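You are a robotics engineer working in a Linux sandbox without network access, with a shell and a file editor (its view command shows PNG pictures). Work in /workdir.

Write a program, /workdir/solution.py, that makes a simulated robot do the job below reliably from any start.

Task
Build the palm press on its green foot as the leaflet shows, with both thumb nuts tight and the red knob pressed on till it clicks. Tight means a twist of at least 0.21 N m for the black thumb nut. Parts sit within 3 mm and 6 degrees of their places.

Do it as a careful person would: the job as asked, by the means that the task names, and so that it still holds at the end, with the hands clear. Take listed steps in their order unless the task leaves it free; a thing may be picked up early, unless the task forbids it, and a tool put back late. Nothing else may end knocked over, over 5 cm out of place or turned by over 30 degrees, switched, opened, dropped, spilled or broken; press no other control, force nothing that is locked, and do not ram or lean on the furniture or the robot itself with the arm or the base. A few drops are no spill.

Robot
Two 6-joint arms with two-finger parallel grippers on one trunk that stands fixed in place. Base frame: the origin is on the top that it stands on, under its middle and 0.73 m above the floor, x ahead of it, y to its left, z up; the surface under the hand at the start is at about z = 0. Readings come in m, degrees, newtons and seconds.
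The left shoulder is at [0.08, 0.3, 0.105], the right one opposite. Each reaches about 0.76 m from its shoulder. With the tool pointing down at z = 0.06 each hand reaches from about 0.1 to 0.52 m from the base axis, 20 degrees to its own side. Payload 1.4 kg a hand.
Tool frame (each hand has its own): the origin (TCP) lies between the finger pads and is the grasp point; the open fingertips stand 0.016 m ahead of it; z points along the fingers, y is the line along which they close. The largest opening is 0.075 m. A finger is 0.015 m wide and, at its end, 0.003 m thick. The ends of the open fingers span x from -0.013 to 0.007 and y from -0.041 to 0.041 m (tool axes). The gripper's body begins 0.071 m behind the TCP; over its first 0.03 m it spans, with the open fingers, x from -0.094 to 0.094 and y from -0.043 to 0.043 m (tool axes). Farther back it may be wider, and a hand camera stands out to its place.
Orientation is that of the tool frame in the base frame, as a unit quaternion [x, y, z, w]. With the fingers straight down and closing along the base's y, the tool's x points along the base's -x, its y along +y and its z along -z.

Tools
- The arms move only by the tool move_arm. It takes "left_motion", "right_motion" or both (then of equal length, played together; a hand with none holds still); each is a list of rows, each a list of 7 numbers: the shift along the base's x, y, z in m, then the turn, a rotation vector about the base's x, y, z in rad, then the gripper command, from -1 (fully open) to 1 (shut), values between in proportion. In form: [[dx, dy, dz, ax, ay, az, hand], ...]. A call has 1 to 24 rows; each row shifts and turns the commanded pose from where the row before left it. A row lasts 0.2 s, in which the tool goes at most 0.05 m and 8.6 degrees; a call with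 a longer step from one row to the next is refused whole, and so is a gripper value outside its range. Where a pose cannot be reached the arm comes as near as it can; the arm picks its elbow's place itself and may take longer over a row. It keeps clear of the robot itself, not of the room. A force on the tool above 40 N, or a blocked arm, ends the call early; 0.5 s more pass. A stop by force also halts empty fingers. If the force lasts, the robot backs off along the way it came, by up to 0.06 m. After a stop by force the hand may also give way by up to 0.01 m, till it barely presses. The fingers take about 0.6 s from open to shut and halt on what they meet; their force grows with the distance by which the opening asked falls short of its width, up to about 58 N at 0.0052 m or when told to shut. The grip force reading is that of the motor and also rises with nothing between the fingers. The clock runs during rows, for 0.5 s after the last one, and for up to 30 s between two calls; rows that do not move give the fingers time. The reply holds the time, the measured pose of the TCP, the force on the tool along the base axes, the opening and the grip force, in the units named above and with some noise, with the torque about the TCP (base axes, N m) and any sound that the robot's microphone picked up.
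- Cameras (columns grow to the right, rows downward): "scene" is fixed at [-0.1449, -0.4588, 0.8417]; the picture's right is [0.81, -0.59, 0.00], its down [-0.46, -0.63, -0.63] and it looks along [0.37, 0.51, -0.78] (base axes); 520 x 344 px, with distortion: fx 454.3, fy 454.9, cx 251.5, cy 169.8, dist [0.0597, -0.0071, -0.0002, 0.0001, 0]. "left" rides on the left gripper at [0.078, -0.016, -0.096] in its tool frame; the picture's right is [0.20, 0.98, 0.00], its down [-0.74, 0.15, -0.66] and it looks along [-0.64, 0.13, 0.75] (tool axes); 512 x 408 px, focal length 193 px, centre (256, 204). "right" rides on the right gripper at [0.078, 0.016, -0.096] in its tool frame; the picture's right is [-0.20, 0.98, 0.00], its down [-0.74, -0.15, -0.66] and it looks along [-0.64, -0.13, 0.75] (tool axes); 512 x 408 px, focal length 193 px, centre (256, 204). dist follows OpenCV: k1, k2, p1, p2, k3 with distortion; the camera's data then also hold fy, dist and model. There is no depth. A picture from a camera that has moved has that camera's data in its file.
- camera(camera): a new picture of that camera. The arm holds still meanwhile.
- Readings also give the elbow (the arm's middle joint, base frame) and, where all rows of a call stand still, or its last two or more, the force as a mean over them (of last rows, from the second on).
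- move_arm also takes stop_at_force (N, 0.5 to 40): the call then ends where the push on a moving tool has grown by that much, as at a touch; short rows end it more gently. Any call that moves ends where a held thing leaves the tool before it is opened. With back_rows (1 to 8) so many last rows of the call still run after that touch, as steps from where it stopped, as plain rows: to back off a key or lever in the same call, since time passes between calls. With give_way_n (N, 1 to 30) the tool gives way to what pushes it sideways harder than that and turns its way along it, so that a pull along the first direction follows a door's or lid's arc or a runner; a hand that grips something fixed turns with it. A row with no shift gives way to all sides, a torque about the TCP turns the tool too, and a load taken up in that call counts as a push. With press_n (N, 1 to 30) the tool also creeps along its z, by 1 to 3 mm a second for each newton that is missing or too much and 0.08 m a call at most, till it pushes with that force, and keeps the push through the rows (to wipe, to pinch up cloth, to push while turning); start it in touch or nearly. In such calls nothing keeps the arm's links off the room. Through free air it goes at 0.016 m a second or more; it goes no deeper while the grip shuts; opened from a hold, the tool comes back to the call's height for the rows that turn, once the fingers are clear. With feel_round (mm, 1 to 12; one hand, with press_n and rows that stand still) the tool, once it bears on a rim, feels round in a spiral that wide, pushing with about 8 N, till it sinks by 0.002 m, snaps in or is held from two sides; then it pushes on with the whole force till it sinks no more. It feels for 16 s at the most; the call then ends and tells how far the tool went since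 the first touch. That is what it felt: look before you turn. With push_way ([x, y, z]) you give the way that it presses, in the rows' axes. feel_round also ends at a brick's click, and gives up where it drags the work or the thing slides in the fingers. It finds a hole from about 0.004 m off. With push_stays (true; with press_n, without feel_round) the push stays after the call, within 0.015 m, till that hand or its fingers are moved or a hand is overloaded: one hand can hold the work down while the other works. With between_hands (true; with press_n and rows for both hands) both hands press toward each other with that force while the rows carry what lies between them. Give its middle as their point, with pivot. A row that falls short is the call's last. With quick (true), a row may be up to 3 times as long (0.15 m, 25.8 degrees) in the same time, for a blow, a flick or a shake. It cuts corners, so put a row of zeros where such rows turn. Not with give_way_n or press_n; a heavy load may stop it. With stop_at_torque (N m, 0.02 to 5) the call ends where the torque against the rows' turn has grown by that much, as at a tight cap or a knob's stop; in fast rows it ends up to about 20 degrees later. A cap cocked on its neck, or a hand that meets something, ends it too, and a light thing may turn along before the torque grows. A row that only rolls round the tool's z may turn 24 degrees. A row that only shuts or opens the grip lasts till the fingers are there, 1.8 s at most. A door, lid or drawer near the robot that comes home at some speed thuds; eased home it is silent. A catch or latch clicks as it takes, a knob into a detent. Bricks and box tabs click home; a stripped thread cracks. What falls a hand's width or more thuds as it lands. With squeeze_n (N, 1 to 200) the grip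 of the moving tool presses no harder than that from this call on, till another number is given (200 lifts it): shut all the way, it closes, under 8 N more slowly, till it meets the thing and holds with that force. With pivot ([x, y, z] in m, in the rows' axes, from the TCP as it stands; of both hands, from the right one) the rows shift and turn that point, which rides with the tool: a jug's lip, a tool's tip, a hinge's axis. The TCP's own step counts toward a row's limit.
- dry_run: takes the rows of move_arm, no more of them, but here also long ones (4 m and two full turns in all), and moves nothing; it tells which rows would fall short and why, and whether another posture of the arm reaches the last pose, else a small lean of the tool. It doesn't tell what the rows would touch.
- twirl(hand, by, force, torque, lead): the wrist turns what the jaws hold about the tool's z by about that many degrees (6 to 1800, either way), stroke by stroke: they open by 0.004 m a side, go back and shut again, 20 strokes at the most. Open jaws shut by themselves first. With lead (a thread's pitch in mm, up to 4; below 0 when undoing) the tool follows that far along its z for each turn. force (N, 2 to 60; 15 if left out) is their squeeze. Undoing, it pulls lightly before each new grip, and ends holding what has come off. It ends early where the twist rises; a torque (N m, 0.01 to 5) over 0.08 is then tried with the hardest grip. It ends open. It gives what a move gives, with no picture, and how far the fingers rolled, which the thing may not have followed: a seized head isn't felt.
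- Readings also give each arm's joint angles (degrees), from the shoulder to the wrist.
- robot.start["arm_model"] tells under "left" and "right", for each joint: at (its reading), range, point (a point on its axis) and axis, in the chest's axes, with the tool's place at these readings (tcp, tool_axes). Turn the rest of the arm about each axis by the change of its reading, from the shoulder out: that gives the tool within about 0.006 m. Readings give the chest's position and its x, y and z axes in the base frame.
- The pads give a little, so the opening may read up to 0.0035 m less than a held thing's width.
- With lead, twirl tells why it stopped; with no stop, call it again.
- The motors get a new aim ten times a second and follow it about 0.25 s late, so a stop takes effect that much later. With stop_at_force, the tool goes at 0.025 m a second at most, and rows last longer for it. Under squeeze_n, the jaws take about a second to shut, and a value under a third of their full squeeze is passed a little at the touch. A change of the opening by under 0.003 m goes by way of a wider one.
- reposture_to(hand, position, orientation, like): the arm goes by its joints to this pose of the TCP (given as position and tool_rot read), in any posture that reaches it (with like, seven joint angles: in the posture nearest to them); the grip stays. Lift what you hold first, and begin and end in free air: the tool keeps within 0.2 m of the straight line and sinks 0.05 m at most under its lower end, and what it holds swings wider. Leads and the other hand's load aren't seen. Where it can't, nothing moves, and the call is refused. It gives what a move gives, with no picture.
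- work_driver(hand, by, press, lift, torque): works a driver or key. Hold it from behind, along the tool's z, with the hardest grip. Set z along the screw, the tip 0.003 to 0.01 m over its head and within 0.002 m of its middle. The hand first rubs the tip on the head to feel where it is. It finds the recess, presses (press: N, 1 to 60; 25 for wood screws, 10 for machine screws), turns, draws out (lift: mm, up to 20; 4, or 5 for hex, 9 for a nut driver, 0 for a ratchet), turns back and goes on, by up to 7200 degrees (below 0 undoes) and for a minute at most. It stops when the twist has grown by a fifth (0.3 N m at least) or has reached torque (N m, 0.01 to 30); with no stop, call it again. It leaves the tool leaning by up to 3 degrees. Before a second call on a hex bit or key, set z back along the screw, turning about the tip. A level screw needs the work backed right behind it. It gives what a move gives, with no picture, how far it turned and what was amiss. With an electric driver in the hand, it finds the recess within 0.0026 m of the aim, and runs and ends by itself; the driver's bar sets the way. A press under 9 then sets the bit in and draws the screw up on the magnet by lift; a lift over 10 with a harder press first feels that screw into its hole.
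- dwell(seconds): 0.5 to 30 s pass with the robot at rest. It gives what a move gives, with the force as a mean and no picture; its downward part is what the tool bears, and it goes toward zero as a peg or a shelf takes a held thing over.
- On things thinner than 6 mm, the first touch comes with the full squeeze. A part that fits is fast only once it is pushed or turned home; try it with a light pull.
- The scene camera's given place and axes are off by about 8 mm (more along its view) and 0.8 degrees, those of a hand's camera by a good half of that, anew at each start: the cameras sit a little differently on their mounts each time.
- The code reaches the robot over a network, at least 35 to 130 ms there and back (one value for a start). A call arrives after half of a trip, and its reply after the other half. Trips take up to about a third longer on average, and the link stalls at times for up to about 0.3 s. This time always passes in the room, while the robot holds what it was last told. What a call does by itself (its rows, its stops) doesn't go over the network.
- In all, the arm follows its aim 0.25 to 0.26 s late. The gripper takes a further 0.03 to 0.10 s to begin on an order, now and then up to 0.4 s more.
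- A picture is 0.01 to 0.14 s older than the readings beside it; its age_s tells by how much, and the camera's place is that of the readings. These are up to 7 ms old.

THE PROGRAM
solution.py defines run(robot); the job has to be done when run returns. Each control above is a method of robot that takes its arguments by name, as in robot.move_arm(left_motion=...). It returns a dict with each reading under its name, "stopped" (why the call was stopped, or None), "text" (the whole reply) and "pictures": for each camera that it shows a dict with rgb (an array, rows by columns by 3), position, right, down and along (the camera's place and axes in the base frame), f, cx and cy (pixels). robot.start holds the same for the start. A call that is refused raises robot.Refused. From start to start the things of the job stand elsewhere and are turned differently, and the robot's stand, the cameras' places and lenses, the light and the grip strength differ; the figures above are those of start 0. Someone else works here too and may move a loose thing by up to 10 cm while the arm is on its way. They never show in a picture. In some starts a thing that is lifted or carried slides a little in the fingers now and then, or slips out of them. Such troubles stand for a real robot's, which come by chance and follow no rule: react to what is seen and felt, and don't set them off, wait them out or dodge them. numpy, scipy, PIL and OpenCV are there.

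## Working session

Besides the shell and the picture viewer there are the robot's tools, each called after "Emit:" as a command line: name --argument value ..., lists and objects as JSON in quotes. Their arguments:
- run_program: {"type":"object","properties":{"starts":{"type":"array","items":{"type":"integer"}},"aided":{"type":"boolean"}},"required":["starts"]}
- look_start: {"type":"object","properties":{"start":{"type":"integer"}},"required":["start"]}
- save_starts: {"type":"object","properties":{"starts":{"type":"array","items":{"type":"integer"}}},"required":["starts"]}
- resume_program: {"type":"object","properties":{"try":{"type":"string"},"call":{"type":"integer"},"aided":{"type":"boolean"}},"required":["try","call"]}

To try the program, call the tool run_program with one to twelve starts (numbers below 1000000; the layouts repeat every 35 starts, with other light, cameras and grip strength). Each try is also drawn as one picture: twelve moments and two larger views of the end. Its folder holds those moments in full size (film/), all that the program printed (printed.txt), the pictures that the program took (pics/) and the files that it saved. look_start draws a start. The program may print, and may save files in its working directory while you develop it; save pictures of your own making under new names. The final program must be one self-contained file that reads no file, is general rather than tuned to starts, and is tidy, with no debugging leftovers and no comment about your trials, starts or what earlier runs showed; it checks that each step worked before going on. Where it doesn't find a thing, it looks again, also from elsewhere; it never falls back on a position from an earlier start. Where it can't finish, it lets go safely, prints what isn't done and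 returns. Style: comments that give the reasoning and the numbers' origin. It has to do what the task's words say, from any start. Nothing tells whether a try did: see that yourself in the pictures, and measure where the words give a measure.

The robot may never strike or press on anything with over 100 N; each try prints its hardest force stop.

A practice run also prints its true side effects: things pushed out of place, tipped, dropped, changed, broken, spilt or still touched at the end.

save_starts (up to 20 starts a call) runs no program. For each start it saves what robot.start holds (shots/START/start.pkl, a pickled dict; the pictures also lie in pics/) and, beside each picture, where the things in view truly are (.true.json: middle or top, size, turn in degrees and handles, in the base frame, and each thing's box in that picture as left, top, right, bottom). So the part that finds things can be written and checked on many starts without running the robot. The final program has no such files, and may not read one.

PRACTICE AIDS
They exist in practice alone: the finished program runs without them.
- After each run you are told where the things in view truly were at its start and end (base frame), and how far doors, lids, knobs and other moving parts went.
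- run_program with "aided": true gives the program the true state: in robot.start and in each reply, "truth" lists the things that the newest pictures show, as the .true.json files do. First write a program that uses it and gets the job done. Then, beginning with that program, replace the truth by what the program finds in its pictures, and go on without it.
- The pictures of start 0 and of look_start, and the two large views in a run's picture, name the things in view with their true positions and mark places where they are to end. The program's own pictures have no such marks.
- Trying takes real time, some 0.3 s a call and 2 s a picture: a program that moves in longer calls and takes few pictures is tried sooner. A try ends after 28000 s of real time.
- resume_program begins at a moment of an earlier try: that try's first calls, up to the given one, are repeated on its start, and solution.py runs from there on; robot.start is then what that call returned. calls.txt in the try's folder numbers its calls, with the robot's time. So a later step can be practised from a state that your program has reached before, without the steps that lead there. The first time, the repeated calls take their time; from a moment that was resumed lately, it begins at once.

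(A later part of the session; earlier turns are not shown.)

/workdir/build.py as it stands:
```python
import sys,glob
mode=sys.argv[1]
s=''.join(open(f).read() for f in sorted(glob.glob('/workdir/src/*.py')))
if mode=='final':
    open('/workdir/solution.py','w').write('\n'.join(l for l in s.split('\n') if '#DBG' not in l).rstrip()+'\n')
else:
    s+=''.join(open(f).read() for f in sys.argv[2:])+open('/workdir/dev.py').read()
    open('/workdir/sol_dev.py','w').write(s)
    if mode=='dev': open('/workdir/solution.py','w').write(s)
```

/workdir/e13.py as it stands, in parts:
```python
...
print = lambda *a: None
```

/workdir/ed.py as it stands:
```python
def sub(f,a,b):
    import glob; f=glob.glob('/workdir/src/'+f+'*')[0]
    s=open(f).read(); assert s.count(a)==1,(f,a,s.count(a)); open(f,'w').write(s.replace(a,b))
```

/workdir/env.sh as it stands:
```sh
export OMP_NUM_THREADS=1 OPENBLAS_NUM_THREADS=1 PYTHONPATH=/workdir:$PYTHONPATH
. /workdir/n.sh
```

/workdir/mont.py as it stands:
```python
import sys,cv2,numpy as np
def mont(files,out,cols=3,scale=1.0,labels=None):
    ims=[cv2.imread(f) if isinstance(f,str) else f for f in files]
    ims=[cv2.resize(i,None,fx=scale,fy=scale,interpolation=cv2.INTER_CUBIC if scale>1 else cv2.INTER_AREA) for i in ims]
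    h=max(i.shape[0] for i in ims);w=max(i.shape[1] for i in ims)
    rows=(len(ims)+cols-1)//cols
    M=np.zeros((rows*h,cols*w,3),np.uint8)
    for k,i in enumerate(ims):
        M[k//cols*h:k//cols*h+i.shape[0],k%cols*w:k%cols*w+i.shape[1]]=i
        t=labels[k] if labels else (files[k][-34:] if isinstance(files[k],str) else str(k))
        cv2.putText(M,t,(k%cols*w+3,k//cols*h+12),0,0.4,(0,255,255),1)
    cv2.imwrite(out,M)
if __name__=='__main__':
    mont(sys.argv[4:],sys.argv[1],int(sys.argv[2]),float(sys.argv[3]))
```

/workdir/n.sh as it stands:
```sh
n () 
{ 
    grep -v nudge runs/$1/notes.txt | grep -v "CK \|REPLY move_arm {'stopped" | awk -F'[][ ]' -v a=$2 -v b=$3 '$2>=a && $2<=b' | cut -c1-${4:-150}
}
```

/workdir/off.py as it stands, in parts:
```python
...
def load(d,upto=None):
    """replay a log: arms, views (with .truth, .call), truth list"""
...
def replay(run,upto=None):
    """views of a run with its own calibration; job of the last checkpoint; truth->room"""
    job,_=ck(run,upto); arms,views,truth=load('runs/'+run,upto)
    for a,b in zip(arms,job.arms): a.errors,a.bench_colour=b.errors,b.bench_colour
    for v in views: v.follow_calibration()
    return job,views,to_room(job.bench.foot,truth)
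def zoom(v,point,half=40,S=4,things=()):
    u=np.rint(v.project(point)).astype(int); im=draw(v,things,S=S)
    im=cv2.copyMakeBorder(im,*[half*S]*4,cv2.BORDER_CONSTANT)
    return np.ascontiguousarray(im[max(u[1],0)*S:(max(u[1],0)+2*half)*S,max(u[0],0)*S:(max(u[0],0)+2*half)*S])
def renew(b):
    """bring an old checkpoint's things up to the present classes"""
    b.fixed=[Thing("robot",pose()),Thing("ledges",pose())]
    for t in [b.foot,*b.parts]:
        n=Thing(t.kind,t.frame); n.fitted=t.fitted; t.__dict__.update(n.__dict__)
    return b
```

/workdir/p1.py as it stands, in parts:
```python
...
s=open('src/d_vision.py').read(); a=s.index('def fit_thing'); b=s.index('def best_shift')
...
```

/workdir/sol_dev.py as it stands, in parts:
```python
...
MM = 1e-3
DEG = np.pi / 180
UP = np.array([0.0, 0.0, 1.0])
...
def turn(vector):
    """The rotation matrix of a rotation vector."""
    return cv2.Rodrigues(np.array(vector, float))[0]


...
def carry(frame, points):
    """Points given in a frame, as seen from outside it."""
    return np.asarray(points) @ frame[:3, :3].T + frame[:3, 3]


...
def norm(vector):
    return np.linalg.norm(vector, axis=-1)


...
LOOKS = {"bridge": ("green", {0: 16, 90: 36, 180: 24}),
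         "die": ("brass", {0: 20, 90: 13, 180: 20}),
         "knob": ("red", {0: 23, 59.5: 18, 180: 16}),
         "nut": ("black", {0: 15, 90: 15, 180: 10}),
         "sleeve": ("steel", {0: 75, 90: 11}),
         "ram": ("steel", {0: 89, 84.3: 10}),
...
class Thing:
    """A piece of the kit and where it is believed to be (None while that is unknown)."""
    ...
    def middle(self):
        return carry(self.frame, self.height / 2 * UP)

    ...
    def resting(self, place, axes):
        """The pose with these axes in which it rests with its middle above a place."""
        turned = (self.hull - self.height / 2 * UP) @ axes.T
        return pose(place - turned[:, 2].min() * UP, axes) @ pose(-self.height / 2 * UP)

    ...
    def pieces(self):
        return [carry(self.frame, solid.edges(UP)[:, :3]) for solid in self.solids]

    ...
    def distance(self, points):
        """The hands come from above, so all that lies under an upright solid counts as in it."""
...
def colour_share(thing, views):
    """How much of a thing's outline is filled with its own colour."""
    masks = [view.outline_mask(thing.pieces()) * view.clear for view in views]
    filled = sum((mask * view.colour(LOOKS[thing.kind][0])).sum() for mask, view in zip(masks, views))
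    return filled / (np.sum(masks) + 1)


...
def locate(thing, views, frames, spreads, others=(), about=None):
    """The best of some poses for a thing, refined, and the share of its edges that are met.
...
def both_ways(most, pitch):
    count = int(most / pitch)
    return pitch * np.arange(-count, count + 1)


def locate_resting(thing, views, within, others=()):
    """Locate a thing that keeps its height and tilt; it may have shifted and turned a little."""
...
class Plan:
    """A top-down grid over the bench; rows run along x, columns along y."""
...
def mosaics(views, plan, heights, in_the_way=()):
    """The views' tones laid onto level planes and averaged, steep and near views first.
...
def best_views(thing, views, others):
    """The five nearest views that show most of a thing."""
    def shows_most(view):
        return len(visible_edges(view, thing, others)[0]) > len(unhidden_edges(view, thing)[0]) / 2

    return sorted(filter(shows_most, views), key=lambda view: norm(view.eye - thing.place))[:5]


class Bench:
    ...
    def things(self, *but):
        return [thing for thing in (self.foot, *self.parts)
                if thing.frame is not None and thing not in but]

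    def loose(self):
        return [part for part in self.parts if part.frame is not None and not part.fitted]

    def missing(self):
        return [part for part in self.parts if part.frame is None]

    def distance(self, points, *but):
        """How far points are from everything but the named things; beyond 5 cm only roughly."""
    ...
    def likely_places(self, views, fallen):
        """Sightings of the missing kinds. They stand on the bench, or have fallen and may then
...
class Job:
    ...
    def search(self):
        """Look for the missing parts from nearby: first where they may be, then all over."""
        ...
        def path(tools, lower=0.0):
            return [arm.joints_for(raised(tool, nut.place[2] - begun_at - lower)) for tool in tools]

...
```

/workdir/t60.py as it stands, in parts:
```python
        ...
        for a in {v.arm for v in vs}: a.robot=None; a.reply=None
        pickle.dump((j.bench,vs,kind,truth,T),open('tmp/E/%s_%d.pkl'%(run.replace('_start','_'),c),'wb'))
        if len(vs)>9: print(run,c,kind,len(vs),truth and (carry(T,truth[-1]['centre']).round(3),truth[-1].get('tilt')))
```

View /workdir/tmp/a.png

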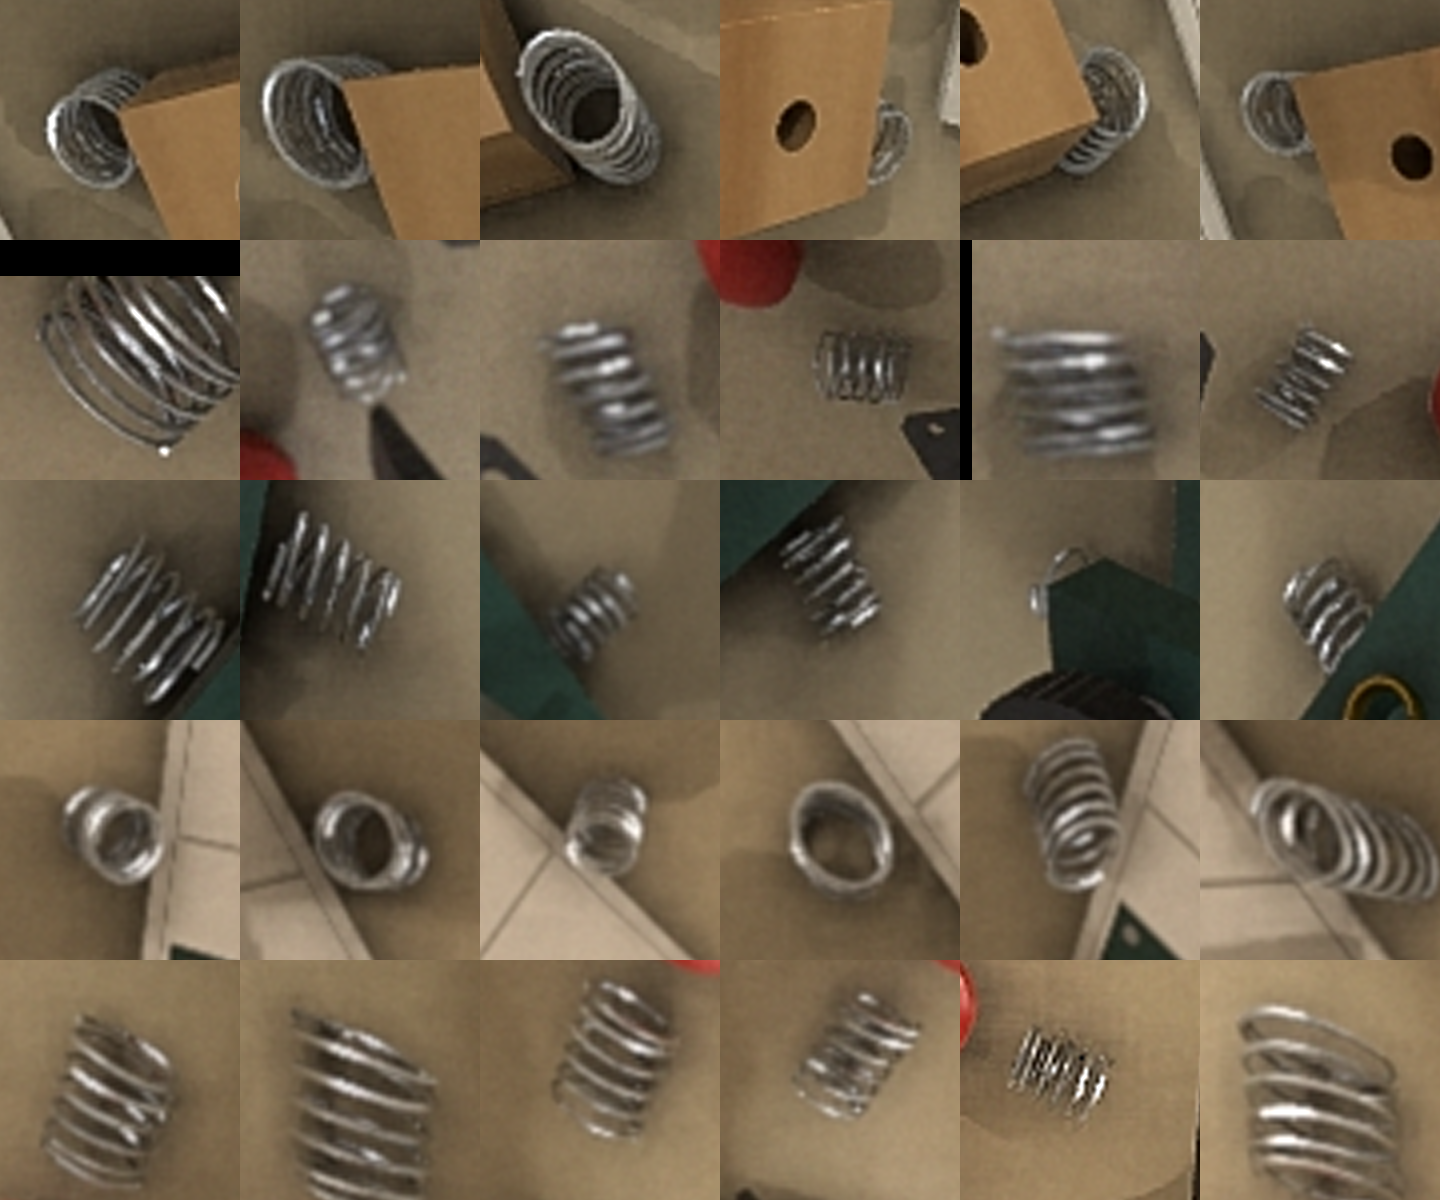

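```bash
cd /workdir && . ./env.sh && cat > t62.py <<'EOF'
from off import *
sol_dev.note=lambda *a:None
def cands(b,views):
    hinted = [(0.4, Thing(part.kind, frame)) for part in b.missing() for frame in part.hints]
    known, checked = b.things(), []
    for i,(score, thing) in enumerate(hinted + b.likely_places(views, True)):
        thing.frame, met = locate_resting(thing, best_views(thing, views, known), 7 * MM, known)
        checked.append((score * met, met, score, thing, i<len(hinted)))
    return sorted(checked,key=lambda e:-e[0])
if __name__=='__main__':
  for name in sys.argv[1:]:
    b,vs,kind,truth,T=pickle.load(open('tmp/E/%s.pkl'%name,'rb')); h=[p.hints for p in b.parts]; renew(b)
    for p,x in zip(b.parts,h): p.hints=x
    c=carry(T,truth[-1]['centre']); print(name,c.round(3),truth[-1].get('tilt'),'first',carry(T,truth[0]['centre']).round(3))
    for n in (3,6,15,30,66):
        if n>len(vs)+2: break
        t0=time.time(); C=cands(b,vs[:n])
        print(' ',n,'%.0fs'%(time.time()-t0),len(C),' | '.join('%s%.3f=%.2f*%.2f e%.0f t%.0f'%('h'*hh,s,m,sc,norm(t.middle[:2]-c[:2])/MM,np.arccos(np.clip(t.frame[2,2],-1,1))/DEG) for s,m,sc,t,hh in C[:4]))
EOF
python3 t62.py 036_117_428 036_121_321 036_126_419 036_118_598 032_75_490; cat tmp/t6.out
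```

```text
036_117_428 [ 0.43  -0.277  0.008] 0 first [ 0.43  -0.277  0.008]
  3 8s 27 0.037=0.12*0.32 e4 t0 | 0.032=0.14*0.22 e487 t90 | 0.032=0.12*0.26 e577 t90 | 0.030=0.12*0.26 e584 t90
  6 12s 29 0.043=0.16*0.27 e1 t0 | 0.032=0.14*0.22 e487 t90 | 0.027=0.10*0.26 e480 t90 | 0.027=0.12*0.22 e504 t90
  15 18s 36 0.051=0.16*0.32 e1 t0 | h0.028=0.07*0.40 e273 t0 | 0.025=0.11*0.22 e473 t0 | 0.021=0.09*0.23 e584 t90
  30 26s 33 0.052=0.16*0.32 e1 t0 | h0.030=0.08*0.40 e273 t0 | 0.017=0.07*0.23 e44 t0 | 0.015=0.07*0.23 e494 t90
  66 23s 24 0.053=0.16*0.33 e1 t0 | h0.029=0.07*0.40 e275 t0 | 0.017=0.07*0.23 e44 t0 | 0.012=0.06*0.18 e63 t90
036_121_321 [ 0.029 -0.16   0.011] 90 first [ 0.029 -0.16   0.011]
  3 12s 40 0.045=0.16*0.28 e4 t90 | 0.041=0.14*0.28 e8 t90 | 0.033=0.13*0.26 e7 t0 | 0.026=0.12*0.22 e214 t0
  6 16s 38 0.032=0.11*0.30 e4 t90 | 0.029=0.10*0.30 e8 t90 | 0.023=0.11*0.21 e426 t0 | 0.021=0.08*0.26 e7 t0
  15 18s 23 0.042=0.14*0.30 e7 t90 | 0.037=0.12*0.31 e8 t0 | 0.035=0.11*0.31 e6 t90 | 0.025=0.10*0.26 e7 t90
  30 22s 25 0.057=0.14*0.40 e8 t90 | 0.055=0.14*0.39 e8 t90 | 0.025=0.10*0.24 e7 t90 | 0.024=0.11*0.22 e9 t90
  66 22s 23 0.058=0.14*0.41 e8 t90 | 0.056=0.14*0.39 e8 t90 | 0.026=0.11*0.24 e10 t90 | 0.022=0.10*0.21 e7 t90
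036_126_419 [ 0.355 -0.044  0.011] 90 first [ 0.355 -0.044  0.011]
  3 9s 22 0.053=0.22*0.24 e8 t90 | 0.050=0.22*0.23 e7 t90 | h0.046=0.11*0.40 e74 t0 | 0.019=0.08*0.25 e256 t0
  6 10s 22 0.054=0.24*0.23 e8 t90 | 0.052=0.23*0.22 e7 t90 | h0.037=0.09*0.40 e73 t0 | 0.020=0.09*0.22 e355 t0
  15 17s 25 0.054=0.21*0.25 e8 t90 | 0.052=0.21*0.25 e7 t90 | h0.033=0.08*0.40 e74 t0 | 0.028=0.12*0.24 e349 t0
  30 19s 24 0.060=0.22*0.27 e8 t90 | 0.059=0.22*0.27 e7 t90 | h0.028=0.07*0.40 e74 t0 | 0.014=0.07*0.19 e476 t90
036_118_598 [0.434 0.067 0.023] 180 first [0.434 0.067 0.023]
  3 8s 22 0.055=0.19*0.29 e2 t0 | 0.051=0.17*0.30 e4 t90 | 0.047=0.15*0.31 e1 t90 | 0.039=0.16*0.25 e4 t90
  6 13s 23 0.052=0.16*0.32 e2 t0 | 0.039=0.12*0.31 e4 t90 | 0.030=0.12*0.25 e3 t90 | 0.030=0.12*0.26 e2 t90
  15 17s 22 0.078=0.24*0.33 e1 t0 | 0.027=0.10*0.28 e1 t90 | 0.026=0.09*0.31 e2 t90 | 0.026=0.10*0.28 e1 t90
032_75_490 [ 0.256 -0.085  0.011] 90 first [ 0.256 -0.085  0.011]
  3 8s 22 0.039=0.19*0.21 e417 t90 | 0.039=0.14*0.29 e12 t90 | 0.039=0.14*0.29 e9 t90 | 0.036=0.18*0.20 e422 t90
  6 11s 22 0.056=0.17*0.33 e6 t90 | 0.056=0.17*0.33 e7 t90 | 0.033=0.13*0.25 e445 t90 | 0.033=0.13*0.25 e445 t90
  15 16s 23 0.080=0.22*0.36 e8 t90 | 0.079=0.22*0.36 e7 t90 | 0.032=0.13*0.24 e454 t90 | 0.028=0.12*0.24 e453 t90
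0 13s br 53r13/10|sp 54l29/-30
1 17s sp 59r29/50
2 5s 
3 6s br 50r16/20
4 7s 
5 19s EARLY nu 91[ 305. -245.]|nu 41l18/-40
6 7s di 25l23/-10
7 7s 
8 7s 
9 11s di 37l23/-20|br 59l26/0>[330. 235.]
10 14s di 79>[205. -90.]
11 7s 
12 12s di 32r23/-20|br 61>[ 275. -360.]
13 22s sp 58l29/-20
14 15s di 30l23/-30
15 11s 
16 17s nu 40l15/-10
17 12s 
18 20s di 53l23/-20|nu 54l15/-30
19 16s 
20 20s EARLY nu 58l18/30[ 235. -165.]|di 21l23/-30
21 20s EARLY nu 48r18/0[140. -45.]|sp 46r29/-10
22 20s EARLY nu 76[105. 100.]|di 80>[ 175. -110.]
23 20s sl 97>[115. -75.]|br 29r13/10|ra 50r86/30
24 6s 
25 18s di 98>[ 165. -105.]|sl 55r76/50|nu 39l18/-40
```

```bash
cd /workdir && . ./env.sh && cat > t63.py <<'EOF'
from t62 import *
import os
R=[]
names=sorted(os.listdir('tmp/E'),key=lambda f:-os.path.getsize('tmp/E/'+f))
for name in names[:16]:
    b,vs,kind,truth,T=pickle.load(open('tmp/E/'+name,'rb')); renew(b)
    cs=np.array([carry(T,t['centre']) for t in truth] or [[9,9,9]])
    b.parts=[p for p in b.parts if p.frame is not None]+[Thing(k) for k in LOOKS]
    for n in (3,6,12,24):
        if n>len(vs)+2: break
        best={}
        for s,m,sc,t,hh in cands(b,vs[:n]):
            if all(norm((o.middle-t.middle)[:2])>18*MM for o in b.loose()) and norm(cs[:,:2]-t.middle[:2]).min()>.06 and m>.8*t.least_met: best.setdefault(t.kind,(s,m,t))
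        print(name[:-4],n,' | '.join('%s %.3f m%.2f %s'%(k,s,m,t.middle.round(2)) for k,(s,m,t) in best.items() if s>.036),flush=True)
EOF
tail -9 tmp/t6.out; timeout 570 python3 t63.py 2>&1 | cut -c1-200
```

```text
18 20s di 53l23/-20|nu 54l15/-30
19 16s 
20 20s EARLY nu 58l18/30[ 235. -165.]|di 21l23/-30
21 20s EARLY nu 48r18/0[140. -45.]|sp 46r29/-10
22 20s EARLY nu 76[105. 100.]|di 80>[ 175. -110.]
23 20s sl 97>[115. -75.]|br 29r13/10|ra 50r86/30
24 6s 
25 18s di 98>[ 165. -105.]|sl 55r76/50|nu 39l18/-40
26 6s 
032_71_837 3 nut 0.065 m0.25 [ 0.05 -0.43  0.01] | ram 0.042 m0.15 [0.45 0.02 0.01] | bridge 0.040 m0.21 [0.2  0.13 0.03]
032_71_837 6 bridge 0.049 m0.19 [0.2  0.13 0.03]
032_71_837 12 nut 0.057 m0.22 [-0.02  0.49  0.01] | ram 0.054 m0.18 [0.45 0.02 0.01] | bridge 0.043 m0.18 [0.2  0.13 0.03]
032_71_837 24 ram 0.064 m0.21 [0.45 0.02 0.01] | bridge 0.047 m0.20 [0.19 0.14 0.03]
036_117_428 3 sleeve 0.094 m0.29 [0.04 0.05 0.01] | ram 0.086 m0.27 [ 0.49 -0.18  0.01] | nut 0.054 m0.20 [ 0.28 -0.55  0.01] | knob 0.046 m0.23 [-0.03  0.27  0.02]
036_117_428 6 ram 0.088 m0.27 [ 0.49 -0.18  0.01] | nut 0.054 m0.20 [ 0.28 -0.55  0.01]
036_117_428 12 sleeve 0.059 m0.21 [0.01 0.09 0.01] | ram 0.059 m0.22 [ 0.49 -0.2   0.01] | knob 0.057 m0.21 [-0.05  0.29  0.02]
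036_117_428 24 ram 0.061 m0.22 [ 0.49 -0.2   0.01] | bridge 0.047 m0.19 [ 0.25 -0.06  0.04] | sleeve 0.046 m0.19 [0.51 0.03 0.01]
036_130_121 3 bridge 0.061 m0.18 [0.25 0.18 0.03] | nut 0.060 m0.28 [ 0.06 -0.38  0.01] | sleeve 0.059 m0.24 [ 0.54 -0.12  0.01] | ram 0.055 m0.21 [ 0.5  -0.05  0.01]
036_130_121 6 sleeve 0.072 m0.28 [0.45 0.27 0.01] | ram 0.056 m0.21 [0.49 0.05 0.01]
```

```bash
cd /workdir && . ./env.sh && tail -9 tmp/t6.out; cat > t64.py <<'EOF'
from off import *
import os,collections
D=collections.defaultdict(list)
for name in sorted(os.listdir('tmp/E')):
    b,vs,kind,truth,T=pickle.load(open('tmp/E/'+name,'rb'))
    if truth: D[kind].append('%s:%s/%.0f'%(name[4:-4],truth[-1].get('tilt'),truth[-1]['centre'][2]*1000))
for k in D: print(k,' '.join(D[k]))
EOF
python3 t64.py; n 036_start130 690 740 140
```

```text
26 6s 
27 16s di 37r23/-30|br 56l13/10
28 10s 
29 14s EARLY nu 83[310. 150.]
30 5s 
31 12s di 97>[135. -70.]
32 16s nu 50l18/-20
33 13s di 96>[120.  85.]
34 16s 
die 70_107:0/10 71_105:51/26 74_122:0/10 75_148:0/10 76_106:0/10 77_106:90/13 79_106:0/10 80_107:0/10 117_126:0/10 119_143:90/13 120_105:180/10 122_109:90/13 123_106:90/13 124_104:0/28 125_142:0/10 130_121:90/13
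bridge 70_235:9/23 71_676:0/12 73_270:0/12 74_290:0/12 79_298:0/12 80_300:0/12 81_225:0/12 119_376:0/12 120_377:0/12 123_382:0/12 125_289:11/22 126_259:8/22 127_280:0/12 130_519:0/12
ram 71_837:0/51 72_542:0/51 74_558:0/51 75_656:0/51 76_432:0/69 77_611:0/51 78_377:0/51 80_696:0/51 81_523:0/51 118_734:0/51 119_855:0/51 120_698:0/51 122_590:0/51 123_579:0/51 124_551:0/51
sleeve 72_138:0/38 72_171:0/38 73_173:0/38 74_227:0/56 75_221:0/38 75_290:90/10 76_188:0/38 77_236:0/38 117_225:0/38 120_252:0/38 120_314:0/56 121_134:0/56 122_379:0/38 123_177:0/38 123_314:0/56 124_175:0/38 125_199:0/38 126_192:0/38 127_222:0/38
nut 72_304:0/8 72_336:0/8 74_384:0/124 75_107:0/8 76_351:25/10 78_223:0/8 80_444:0/8 81_316:180/8 117_339:0/8 118_242:0/8 118_399:0/116 119_441:0/8 120_443:0/8 120_504:0/124 124_381:0/8 125_104:0/8 127_107:180/8 127_419:180/8
spring 72_466:0/8 73_454:0/8 74_457:0/8 75_490:90/11 76_992:0/8 77_542:0/8 78_314:0/8 80_561:0/8 81_450:0/8 117_428:0/8 118_598:180/23 119_793:0/8 120_565:90/11 121_321:90/11 122_195:0/8 123_519:90/11 124_472:90/11 126_419:90/11 127_610:0/8 130_649:0/8
knob 72_601:0/16 73_558:58/18 74_622:0/16 81_590:58/18 119_176:0/16 120_774:180/16 122_665:58/18 123_656:0/16 124_618:0/16 127_501:0/16
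[690 1134s] tap spring 0 6.904 [-0.3, 1.8, -1.0]
[691 1135s] home spring 0 -0.625 [1.9, -1.2, 1.0]
[695 1139s] measure spring [-0.1  0.2 -0. ] 0.257 [([0.281, 0.16, 0.117], 0)]
[695 1139s] grasp ram 0.895 right [ 0.  0. 86.] -40.000 True
[696 1139s] travel left [0.313 0.313 0.359] safety 1.000 13 0 False
[701 1144s] travel right [0.149 0.166 0.136] safety 1.000 21 0 False
[703 1150s] measure ram [ 0.1  0.  -0.1] 0.365 [([0.159, 0.17, 0.051], 0)]
[705 1153s] homed 0 [-0.357  0.066 -0.718]
[706 1154s] gripped ram 26.700 54.400
[708 1156s] held ram [ 0.3  0.8  0.3  0.6 -0.3 -0. ] 0.440 [([0.16, 0.171, 0.08], 1)]
[709 1156s] travel right [0.269 0.156 0.246] safety 1.000 15 0 False
[710 1158s] TROUBLE right arm: stopped in row 9 (right hand): the held thing left the tool; the commanded pose is now the measured one
[715 1163s] travel right [ 0.316 -0.313  0.36 ] safety 1.000 18 0 False
[718 1169s] travel left [0.218 0.183 0.14 ] safety 1.000 20 0 False
[722 1176s] travel left [0.16  0.125 0.14 ] safety 1.000 11 0 False
[726 1180s] travel left [0.302 0.171 0.19 ] safety 1.000 30 0 False
[729 1187s] sighted spring [0.271 0.161 0.124] 1.000 0.245 0.400
[729 1187s] sighted ram [0.486 0.039 0.011] 0.099 0.216 0.296
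[729 1187s] HOPELESS no hand can get at the ram
[730 1187s] travel left [0.313 0.313 0.359] safety 1.000 13 0 False
[731 1205s] END real 1815.687 cpu 248.200
```

```bash
cd /workdir && . ./env.sh && cat > t65.py <<'EOF'
from t62 import *
run=sys.argv[1]; a,e=int(sys.argv[2]),int(sys.argv[3]); kind=sys.argv[4]
job,views,T=replay(run); j,_=ck(run,a); vs=[v for v in views if a<v.call<=e]
truth=[t for v in vs for t in v.truth or [] if KIND.get(t['name'])==kind]; print(truth[-1])
for v in vs: v.truth=None
for x in {v.arm for v in vs}: x.robot=None; x.reply=None
pickle.dump((j.bench,vs,kind,truth,T),open('tmp/E/%s_%d.pkl'%(run.replace('_start','_'),a),'wb'))
cv2.imwrite('tmp/a.png',np.hstack([v.rgb[...,::-1] for v in vs[:3]]))
EOF
python3 t65.py 036_start130 715 729 ram; python3 t62.py 036_130_715
```

```text
{'name': 'steel ram', 'centre': [0.223, 0.157, 0.021], 'size': [0.028, 0.028, 0.101], 'yaw': -72.0, 'tilt': 71, 'foot_top_z': [-0.012, 0.055]}
036_130_715 [0.214 0.158 0.021] 71 first [0.214 0.158 0.021]
  3 13s 49 h0.098=0.24*0.40 e57 t0 | 0.064=0.22*0.30 e296 t84 | 0.052=0.20*0.26 e328 t84 | 0.048=0.18*0.26 e308 t84
```

View /workdir/tmp/a.png

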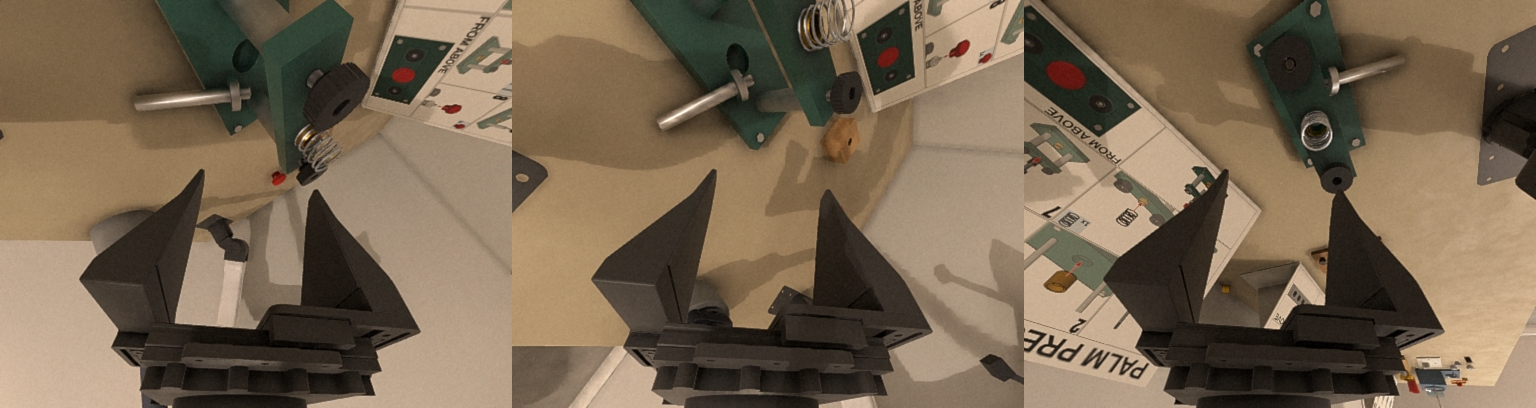

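```bash
cd /workdir && . ./env.sh && cat > t66.py <<'EOF'
import glob,re
for f in sorted(glob.glob('runs/0*/notes.txt')):
    L=open(f).read().split('\n'); kind=None; out=[]
    if int(f[5:8])<18: continue
    for i,l in enumerate(L):
        m=re.search(r'\] gripped (\w+)',l)
        if m: kind=m.group(1)
        if 'TROUBLE' in l and 'left the tool' in l and 'FORCED' not in ''.join(L[i-3:i]):
            s=next((x for x in L[i:] if 'sighted '+kind in x),'none')
            m=re.search(r'\[([^\[]*)\] (\S+)',s.split('sighted')[-1])
            out.append('%s r%s %s'%(kind,re.search(r'row (\d+)',l).group(1),(m.group(1).split()[2]+' c'+m.group(2)[:5]) if m else 'none'))
    print(f[5:-10].replace('start',''),out or '',end='\n' if out else ' ')
EOF
python3 t66.py
```

```text
018_12  018_25  018_26  018_27  018_28  018_29  018_30  018_31  018_32  018_33  018_34  019_10  019_12  019_16  019_20  019_21  019_22  019_23 ['bridge r8 none', 'nut r6 none', 'nut r11 none', 'nut r17 none']
019_25  019_27 ['nut r6 none', 'nut r4 none']
019_31  019_5 ['nut r3 none']
019_9  020_9  021_14 ['bridge r12 0.012 c1.000']
021_16 ['ram r1 0.01 c0.099']
021_20  021_22  021_23 ['sleeve r16 0.011 c0.000', 'die r9 0.01 c1.000']
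021_25 ['die r20 none']
021_31  021_33  021_5  021_6 ['bridge r8 0.012 c1.000']
021_7 ['die r10 0.02 c1.000']
021_9 ['bridge r4 0.012 c1.000']
022_6  023_6  024_6  025_6  026_6  027_6  028_6  029_6  030_36  030_37  030_38  030_40  030_43  030_44  030_55  030_56 ['die r1 0.01 c1.000']
030_57  030_58  030_60  030_66  031_36  031_37  031_38  031_40 ['bridge r5 0.012 c1.000', 'ram r11 0.01 c0.100', 'ram r5 0.01 c0.099', 'ram r17 0.011 c0.099']
031_43  031_44 ['bridge r4 0.012 c1.000', 'bridge r4 0.012 c1.000']
031_55  031_56 ['die r8 0.01 c-1.00']
031_57 ['nut r8 0.008 c-1.00']
031_58  031_60  031_66  032_70  032_71  032_72  032_73  032_74  032_75  032_76  032_77  032_78  032_79  032_80 ['die r2 0.01 c1.000', 'bridge r12 0.012 c1.000', 'ram r1 0.05 c1.000', 'ram r1 0.05 c1.000']
032_81  033_79  034_108  034_110  034_114  034_82  034_83 ['bridge r1 0.012 c1.000', 'bridge r12 0.012 c1.000']
034_88 ['nut r15 0.015 c0.000']
034_90  034_91  034_92  034_93 ['ram r8 0.011 c0.100']
034_95  034_97  035_0  036_117  036_118  036_119  036_120 ['ram r1 0.049 c1.000']
036_121  036_122 ['die r24 0.01 c-1.00']
036_123 ['die r2 0.009 c1.000', 'knob r3 0.016 c1.000']
036_124  036_125  036_126  036_127  036_130 ['ram r9 0.011 c0.099']
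```

```bash
cd /workdir && . ./env.sh && cp -r src src_v7 && cat > t67.py <<'EOF'
from t62 import *
ims=[]
for name,n,kinds in (('036_130_715',3,None),('036_117_428',3,['ram','sleeve']),('036_130_121',6,['ram','sleeve']),('032_71_837',3,['nut']),('036_130_121',3,['nut'])):
    b,vs,kind,truth,T=pickle.load(open('tmp/E/%s.pkl'%name,'rb')); renew(b); vs=vs[:n]
    b.parts=[p for p in b.parts if p.frame is not None]+[Thing(k) for k in kinds or [kind]]
    for s,m,sc,t,hh in [c for c in cands(b,vs) if all(norm((o.middle-c[3].middle)[:2])>18*MM for o in b.loose())][:3]:
        print(name,t.kind,'%.3f %.2f'%(s,m),t.middle.round(3),'gap %.0f'%(b.distance(carry(t.frame,t.hull)+[0,0,.002]).min()/MM),'col %.2f'%colour_share(t,best_views(t,vs,b.things())))
        ims.append(zoom(best_views(t,vs,b.things())[0],t.middle,45,3,[t]))
cv2.imwrite('tmp/a.png',np.vstack([np.hstack(ims[i::3]) for i in range(3)]))
EOF
python3 t67.py
```

```text
036_130_715 ram 0.064 0.22 [0.486 0.039 0.011] gap -7 col 0.92
036_130_715 ram 0.052 0.20 [ 0.495 -0.012  0.011] gap -6 col 0.77
036_130_715 ram 0.048 0.18 [0.49  0.019 0.011] gap -6 col 0.82
036_117_428 sleeve 0.094 0.29 [0.044 0.051 0.011] gap 1 col 1.00
036_117_428 sleeve 0.094 0.29 [0.044 0.051 0.011] gap 4 col 1.00
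036_117_428 sleeve 0.092 0.28 [0.053 0.041 0.011] gap 1 col 1.00
036_130_121 sleeve 0.072 0.28 [0.452 0.266 0.011] gap -11 col 1.00
036_130_121 sleeve 0.072 0.28 [0.452 0.266 0.011] gap -11 col 1.00
036_130_121 ram 0.056 0.21 [0.485 0.047 0.011] gap -8 col 0.85
032_71_837 nut 0.065 0.25 [ 0.052 -0.428  0.015] gap 4 col 0.71
032_71_837 nut 0.045 0.17 [0.436 0.351 0.007] gap 4 col 0.86
032_71_837 nut 0.042 0.16 [ 0.026 -0.075  0.015] gap 4 col 0.51
036_130_121 nut 0.060 0.28 [ 0.055 -0.384  0.015] gap -9 col 0.87
036_130_121 nut 0.060 0.29 [ 0.003 -0.358  0.015] gap -13 col 0.63
036_130_121 nut 0.056 0.28 [ 0.007 -0.363  0.015] gap -10 col 0.78
```

View /workdir/tmp/a.png

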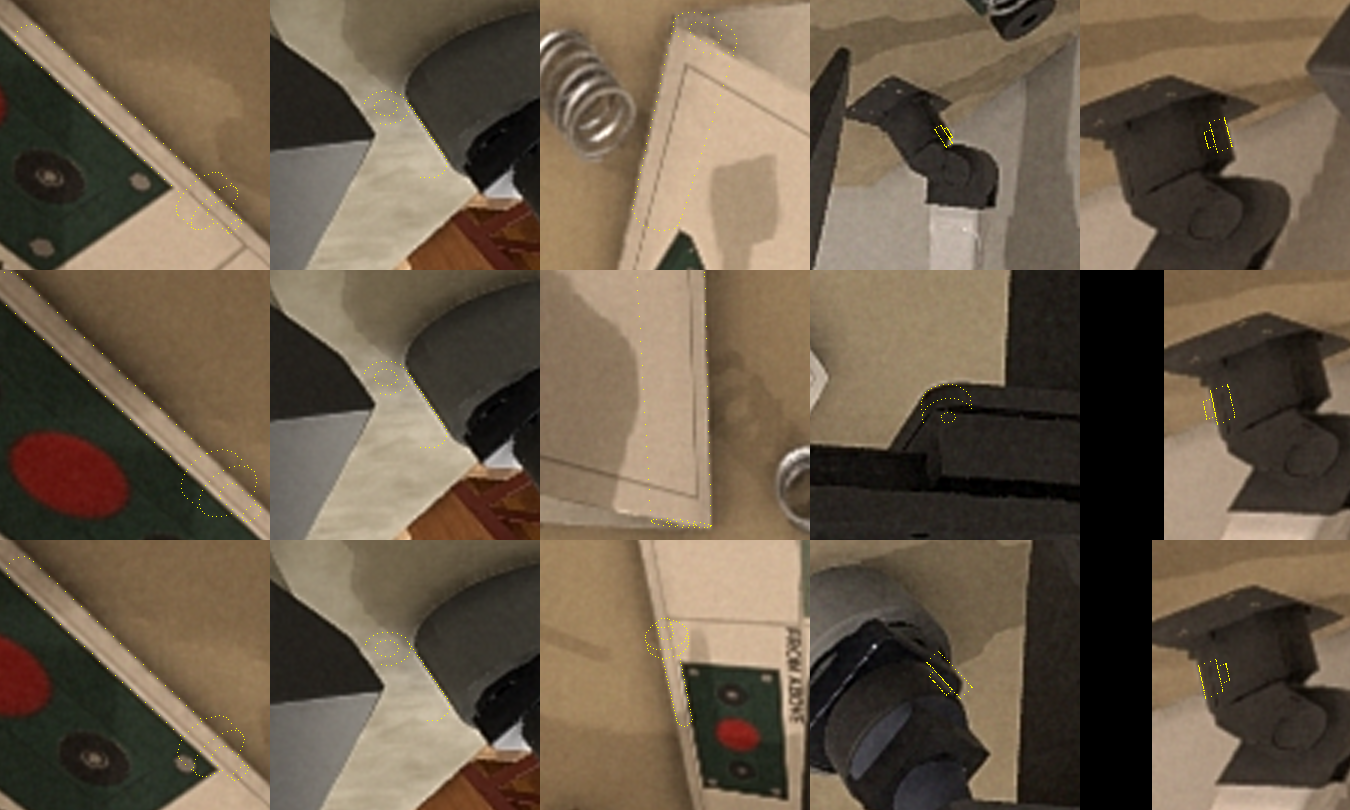

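```bash
cd /workdir && . ./env.sh && cat > /tmp/e.py <<'EOF'
from ed import sub
sub('d_','''def cup_votes(die, views):''','''def locate_propped(thing, views, others):
    """Locate a long part that lies with one end on the bench and the other on something higher."""
    across = np.cross(thing.frame[:3, 0 if thing.kind == "bridge" else 2], UP)
    tilted = [thing.resting(thing.middle * (1, 1, 0), turn(tilt * across) @ thing.frame[:3, :3])
              for tilt in both_ways(26 * DEG, 5 * DEG)]
    frame, _ = max((locate_resting(Thing(thing.kind, frame), views, 7 * MM, others)
                    for frame in tilted), key=lambda found: found[1])
    return locate(Thing(thing.kind, frame), views, frame[None], [3 * MM] * 3 + [3 * DEG] * 3, others)


def cup_votes(die, views):''')
EOF
python3 /tmp/e.py; python3 build.py x; cat > t68.py <<'EOF'
from t62 import *
ims=[]
for name in sys.argv[1:]:
    b,vs,kind,truth,T=pickle.load(open('tmp/E/%s.pkl'%name,'rb')); renew(b); vs=vs[:3]; c=carry(T,truth[-1]['centre']); print(name,c.round(3),truth[-1].get('tilt'))
    b.parts=[p for p in b.parts if p.frame is not None]+[Thing(kind)]
    for s,m,sc,t,hh in cands(b,vs)[:8]:
        t0=time.time(); V=best_views(t,vs,b.things()); f,m2=locate_propped(t,V,b.things()); u=Thing(kind,f)
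        if m2*sc>.05: print('  %.3f=%.2f*%.2f e%.0f t%.0f n%d ->%.2f e%s t%.0f %.1fs'%(s,m,sc,norm(t.middle-c)/MM,np.arccos(t.frame[2,2].clip(-1,1))/DEG,len(V),m2,((u.middle-c)/MM).round(),np.arccos(f[2,2])/DEG,time.time()-t0))
EOF
python3 t68.py 036_130_715 032_70_235 036_125_289 036_126_259 032_75_290 032_73_270
```

```text
036_130_715 [0.214 0.158 0.021] 71
  0.064=0.22*0.30 e297 t84 n3 ->0.21 e[ 272. -120.  -11.] t84 1.5s
  0.052=0.20*0.26 e328 t84 n3 ->0.20 e[ 281. -170.  -10.] t84 1.4s
032_70_235 [ 0.36  -0.071  0.023] 9
  0.080=0.32*0.25 e14 t0 n2 ->0.54 e[ 1. -1.  1.] t9 1.4s
  0.080=0.32*0.25 e14 t0 n2 ->0.54 e[ 1. -1.  1.] t9 1.7s
  0.070=0.30*0.24 e11 t180 n3 ->0.51 e[-0. -1. -7.] t171 1.7s
  0.070=0.30*0.24 e11 t180 n3 ->0.51 e[-0. -1. -7.] t171 1.8s
  0.046=0.27*0.17 e14 t180 n3 ->0.50 e[-1. -1. -7.] t171 1.8s
  0.046=0.27*0.17 e14 t180 n3 ->0.50 e[-1. -1. -7.] t171 1.7s
  0.044=0.25*0.18 e125 t90 n2 ->0.33 e[-122.   19.    0.] t87 1.6s
  0.043=0.27*0.16 e16 t0 n3 ->0.41 e[ 3.  1. -3.] t7 2.6s
036_125_289 [ 0.215 -0.068  0.022] 11
  0.116=0.29*0.40 e10 t180 n3 ->0.47 e[ 1.  1. -8.] t172 2.0s
  0.116=0.29*0.40 e10 t180 n3 ->0.47 e[ 1.  1. -8.] t172 2.0s
  0.102=0.26*0.39 e10 t0 n3 ->0.37 e[ 0. -1.  1.] t9 2.4s
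  0.101=0.26*0.39 e10 t0 n3 ->0.37 e[ 0. -1.  1.] t9 2.5s
  0.061=0.23*0.27 e12 t180 n3 ->0.49 e[ 1.  1. -9.] t171 2.0s
  0.061=0.23*0.27 e12 t180 n3 ->0.49 e[ 1.  1. -9.] t171 2.1s
  0.044=0.17*0.26 e12 t0 n3 ->0.36 e[-0. -0.  1.] t10 2.5s
  0.044=0.16*0.26 e12 t0 n3 ->0.35 e[-0. -1.  1.] t10 2.4s
036_126_259 [ 0.165 -0.086  0.022] 8
  0.117=0.31*0.37 e10 t180 n3 ->0.50 e[-1.  1. -8.] t172 2.0s
  0.117=0.31*0.37 e10 t180 n3 ->0.50 e[-1.  1. -8.] t172 2.0s
  0.098=0.30*0.32 e10 t0 n3 ->0.52 e[-1. -0.  0.] t8 2.3s
  0.098=0.30*0.32 e10 t0 n3 ->0.53 e[-1. -0.  0.] t8 2.6s
  0.070=0.24*0.29 e13 t0 n3 ->0.52 e[-1.  0. -0.] t8 2.4s
  0.070=0.24*0.29 e13 t0 n3 ->0.52 e[-1.  0. -0.] t8 2.5s
  0.067=0.28*0.24 e14 t180 n3 ->0.44 e[-2.  3. -8.] t173 2.0s
  0.067=0.28*0.24 e14 t180 n3 ->0.44 e[-2.  3. -8.] t173 2.1s
032_75_290 [0.283 0.22  0.01 ] 90
  0.207=0.47*0.44 e1 t90 n3 ->0.47 e[-0. -0.  1.] t91 1.2s
  0.206=0.47*0.44 e1 t90 n3 ->0.47 e[-0. -0.  1.] t89 1.2s
  0.050=0.18*0.28 e395 t90 n2 ->0.18 e[ 158. -360.    4.] t95 0.8s
  0.043=0.15*0.29 e586 t90 n2 ->0.18 e[ 256. -517.   16.] t115 0.8s
  0.043=0.15*0.28 e569 t90 n2 ->0.19 e[ 252. -510.   16.] t116 0.8s
  0.043=0.15*0.28 e569 t90 n2 ->0.19 e[ 252. -510.   16.] t64 0.8s
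032_73_270 [ 0.281 -0.192  0.012] 0
  0.145=0.41*0.35 e3 t0 n3 ->0.42 e[-0. -3. -0.] t1 2.5s
  0.145=0.41*0.35 e3 t0 n3 ->0.42 e[-1. -3. -0.] t1 2.4s
  0.079=0.29*0.27 e4 t180 n3 ->0.30 e[-2. -2.  1.] t175 2.2s
  0.076=0.28*0.27 e4 t180 n3 ->0.30 e[-2. -3.  0.] t174 2.0s
  0.038=0.19*0.20 e8 t0 n3 ->0.39 e[ 0. -3. -0.] t1 2.4s
  0.037=0.19*0.20 e8 t0 n3 ->0.39 e[ 0. -3. -0.] t1 2.3s
```

```bash
cd /workdir && . ./env.sh && cat > t69.py <<'EOF'
from t62 import *
ims=[]
for name in sys.argv[1:]:
    b,vs,kind,truth,T=pickle.load(open('tmp/E/%s.pkl'%name,'rb')); renew(b); vs=vs[:3]; c=carry(T,truth[-1]['centre']); print(name,c.round(3),truth[-1])
    b.parts=[p for p in b.parts if p.frame is not None]+[Thing(kind)]
    plan=Plan(c[:2]-.09,c[:2]+.09,.002)
    tall = [points for thing in b.things() for points in thing.pieces() if points[:, 2].max() > 0.05]
    M=mosaics(vs,plan,[.01,.028],tall)
    row=[zoom(v,c,90,2)[30:330,30:330] for v in vs]+[cv2.resize(np.clip(128+np.dstack([m[2]*300,m[0]*100,m[1]*200]),0,255).astype(np.uint8),(300,300)) for m in M]; ims.append(np.hstack(row))
    if kind=='ram':
      for s,m,sc,t,hh in cands(b,vs):
        if norm(t.middle-c)<.05:
            V=best_views(t,vs,b.things()); f,m2=locate_propped(t,V,b.things()); u=Thing(kind,f)
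            print('  %.3f=%.2f*%.2f e%s t%.0f n%d ->%.2f e%s t%.0f'%(s,m,sc,((t.middle-c)/MM).round(),np.arccos(t.frame[2,2].clip(-1,1))/DEG,len(V),m2,((u.middle-c)/MM).round(),np.arccos(f[2,2])/DEG),t.frame[:3,2].round(2))
cv2.imwrite('tmp/a.png',np.vstack(ims))
EOF
python3 t69.py 036_130_715 032_70_235 036_125_289 036_126_259
```

```text
036_130_715 [0.214 0.158 0.021] {'name': 'steel ram', 'centre': [0.223, 0.157, 0.021], 'size': [0.028, 0.028, 0.101], 'yaw': -72.0, 'tilt': 71, 'foot_top_z': [-0.012, 0.055]}
  0.030=0.17*0.18 e[ 4. -1.  8.] t84 n3 ->0.36 e[-1.  0.  0.] t71 [ 0.95 -0.29  0.1 ]
  0.013=0.08*0.16 e[ 6. -2.  8.] t84 n3 ->0.15 e[-1. -0.  2.] t104 [-0.95  0.31  0.1 ]
  0.008=0.07*0.11 e[23. -8.  8.] t84 n2 ->0.11 e[17. -9. -1.] t100 [ 0.88 -0.47  0.1 ]
032_70_235 [ 0.36  -0.071  0.023] {'name': 'green press bridge', 'centre': [0.367, -0.076, 0.023], 'size': [0.136, 0.036, 0.024], 'yaw': -14.0, 'tilt': 9, 'foot_top_z': [0.0, 0.046]}
036_125_289 [ 0.215 -0.068  0.022] {'name': 'green press bridge', 'centre': [0.21, -0.068, 0.022], 'size': [0.136, 0.036, 0.024], 'yaw': -150.0, 'tilt': 11, 'foot_top_z': [0.0, 0.043]}
036_126_259 [ 0.165 -0.086  0.022] {'name': 'green press bridge', 'centre': [0.164, -0.083, 0.022], 'size': [0.136, 0.036, 0.024], 'yaw': 111.0, 'tilt': 8, 'foot_top_z': [0.0, 0.043]}
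```

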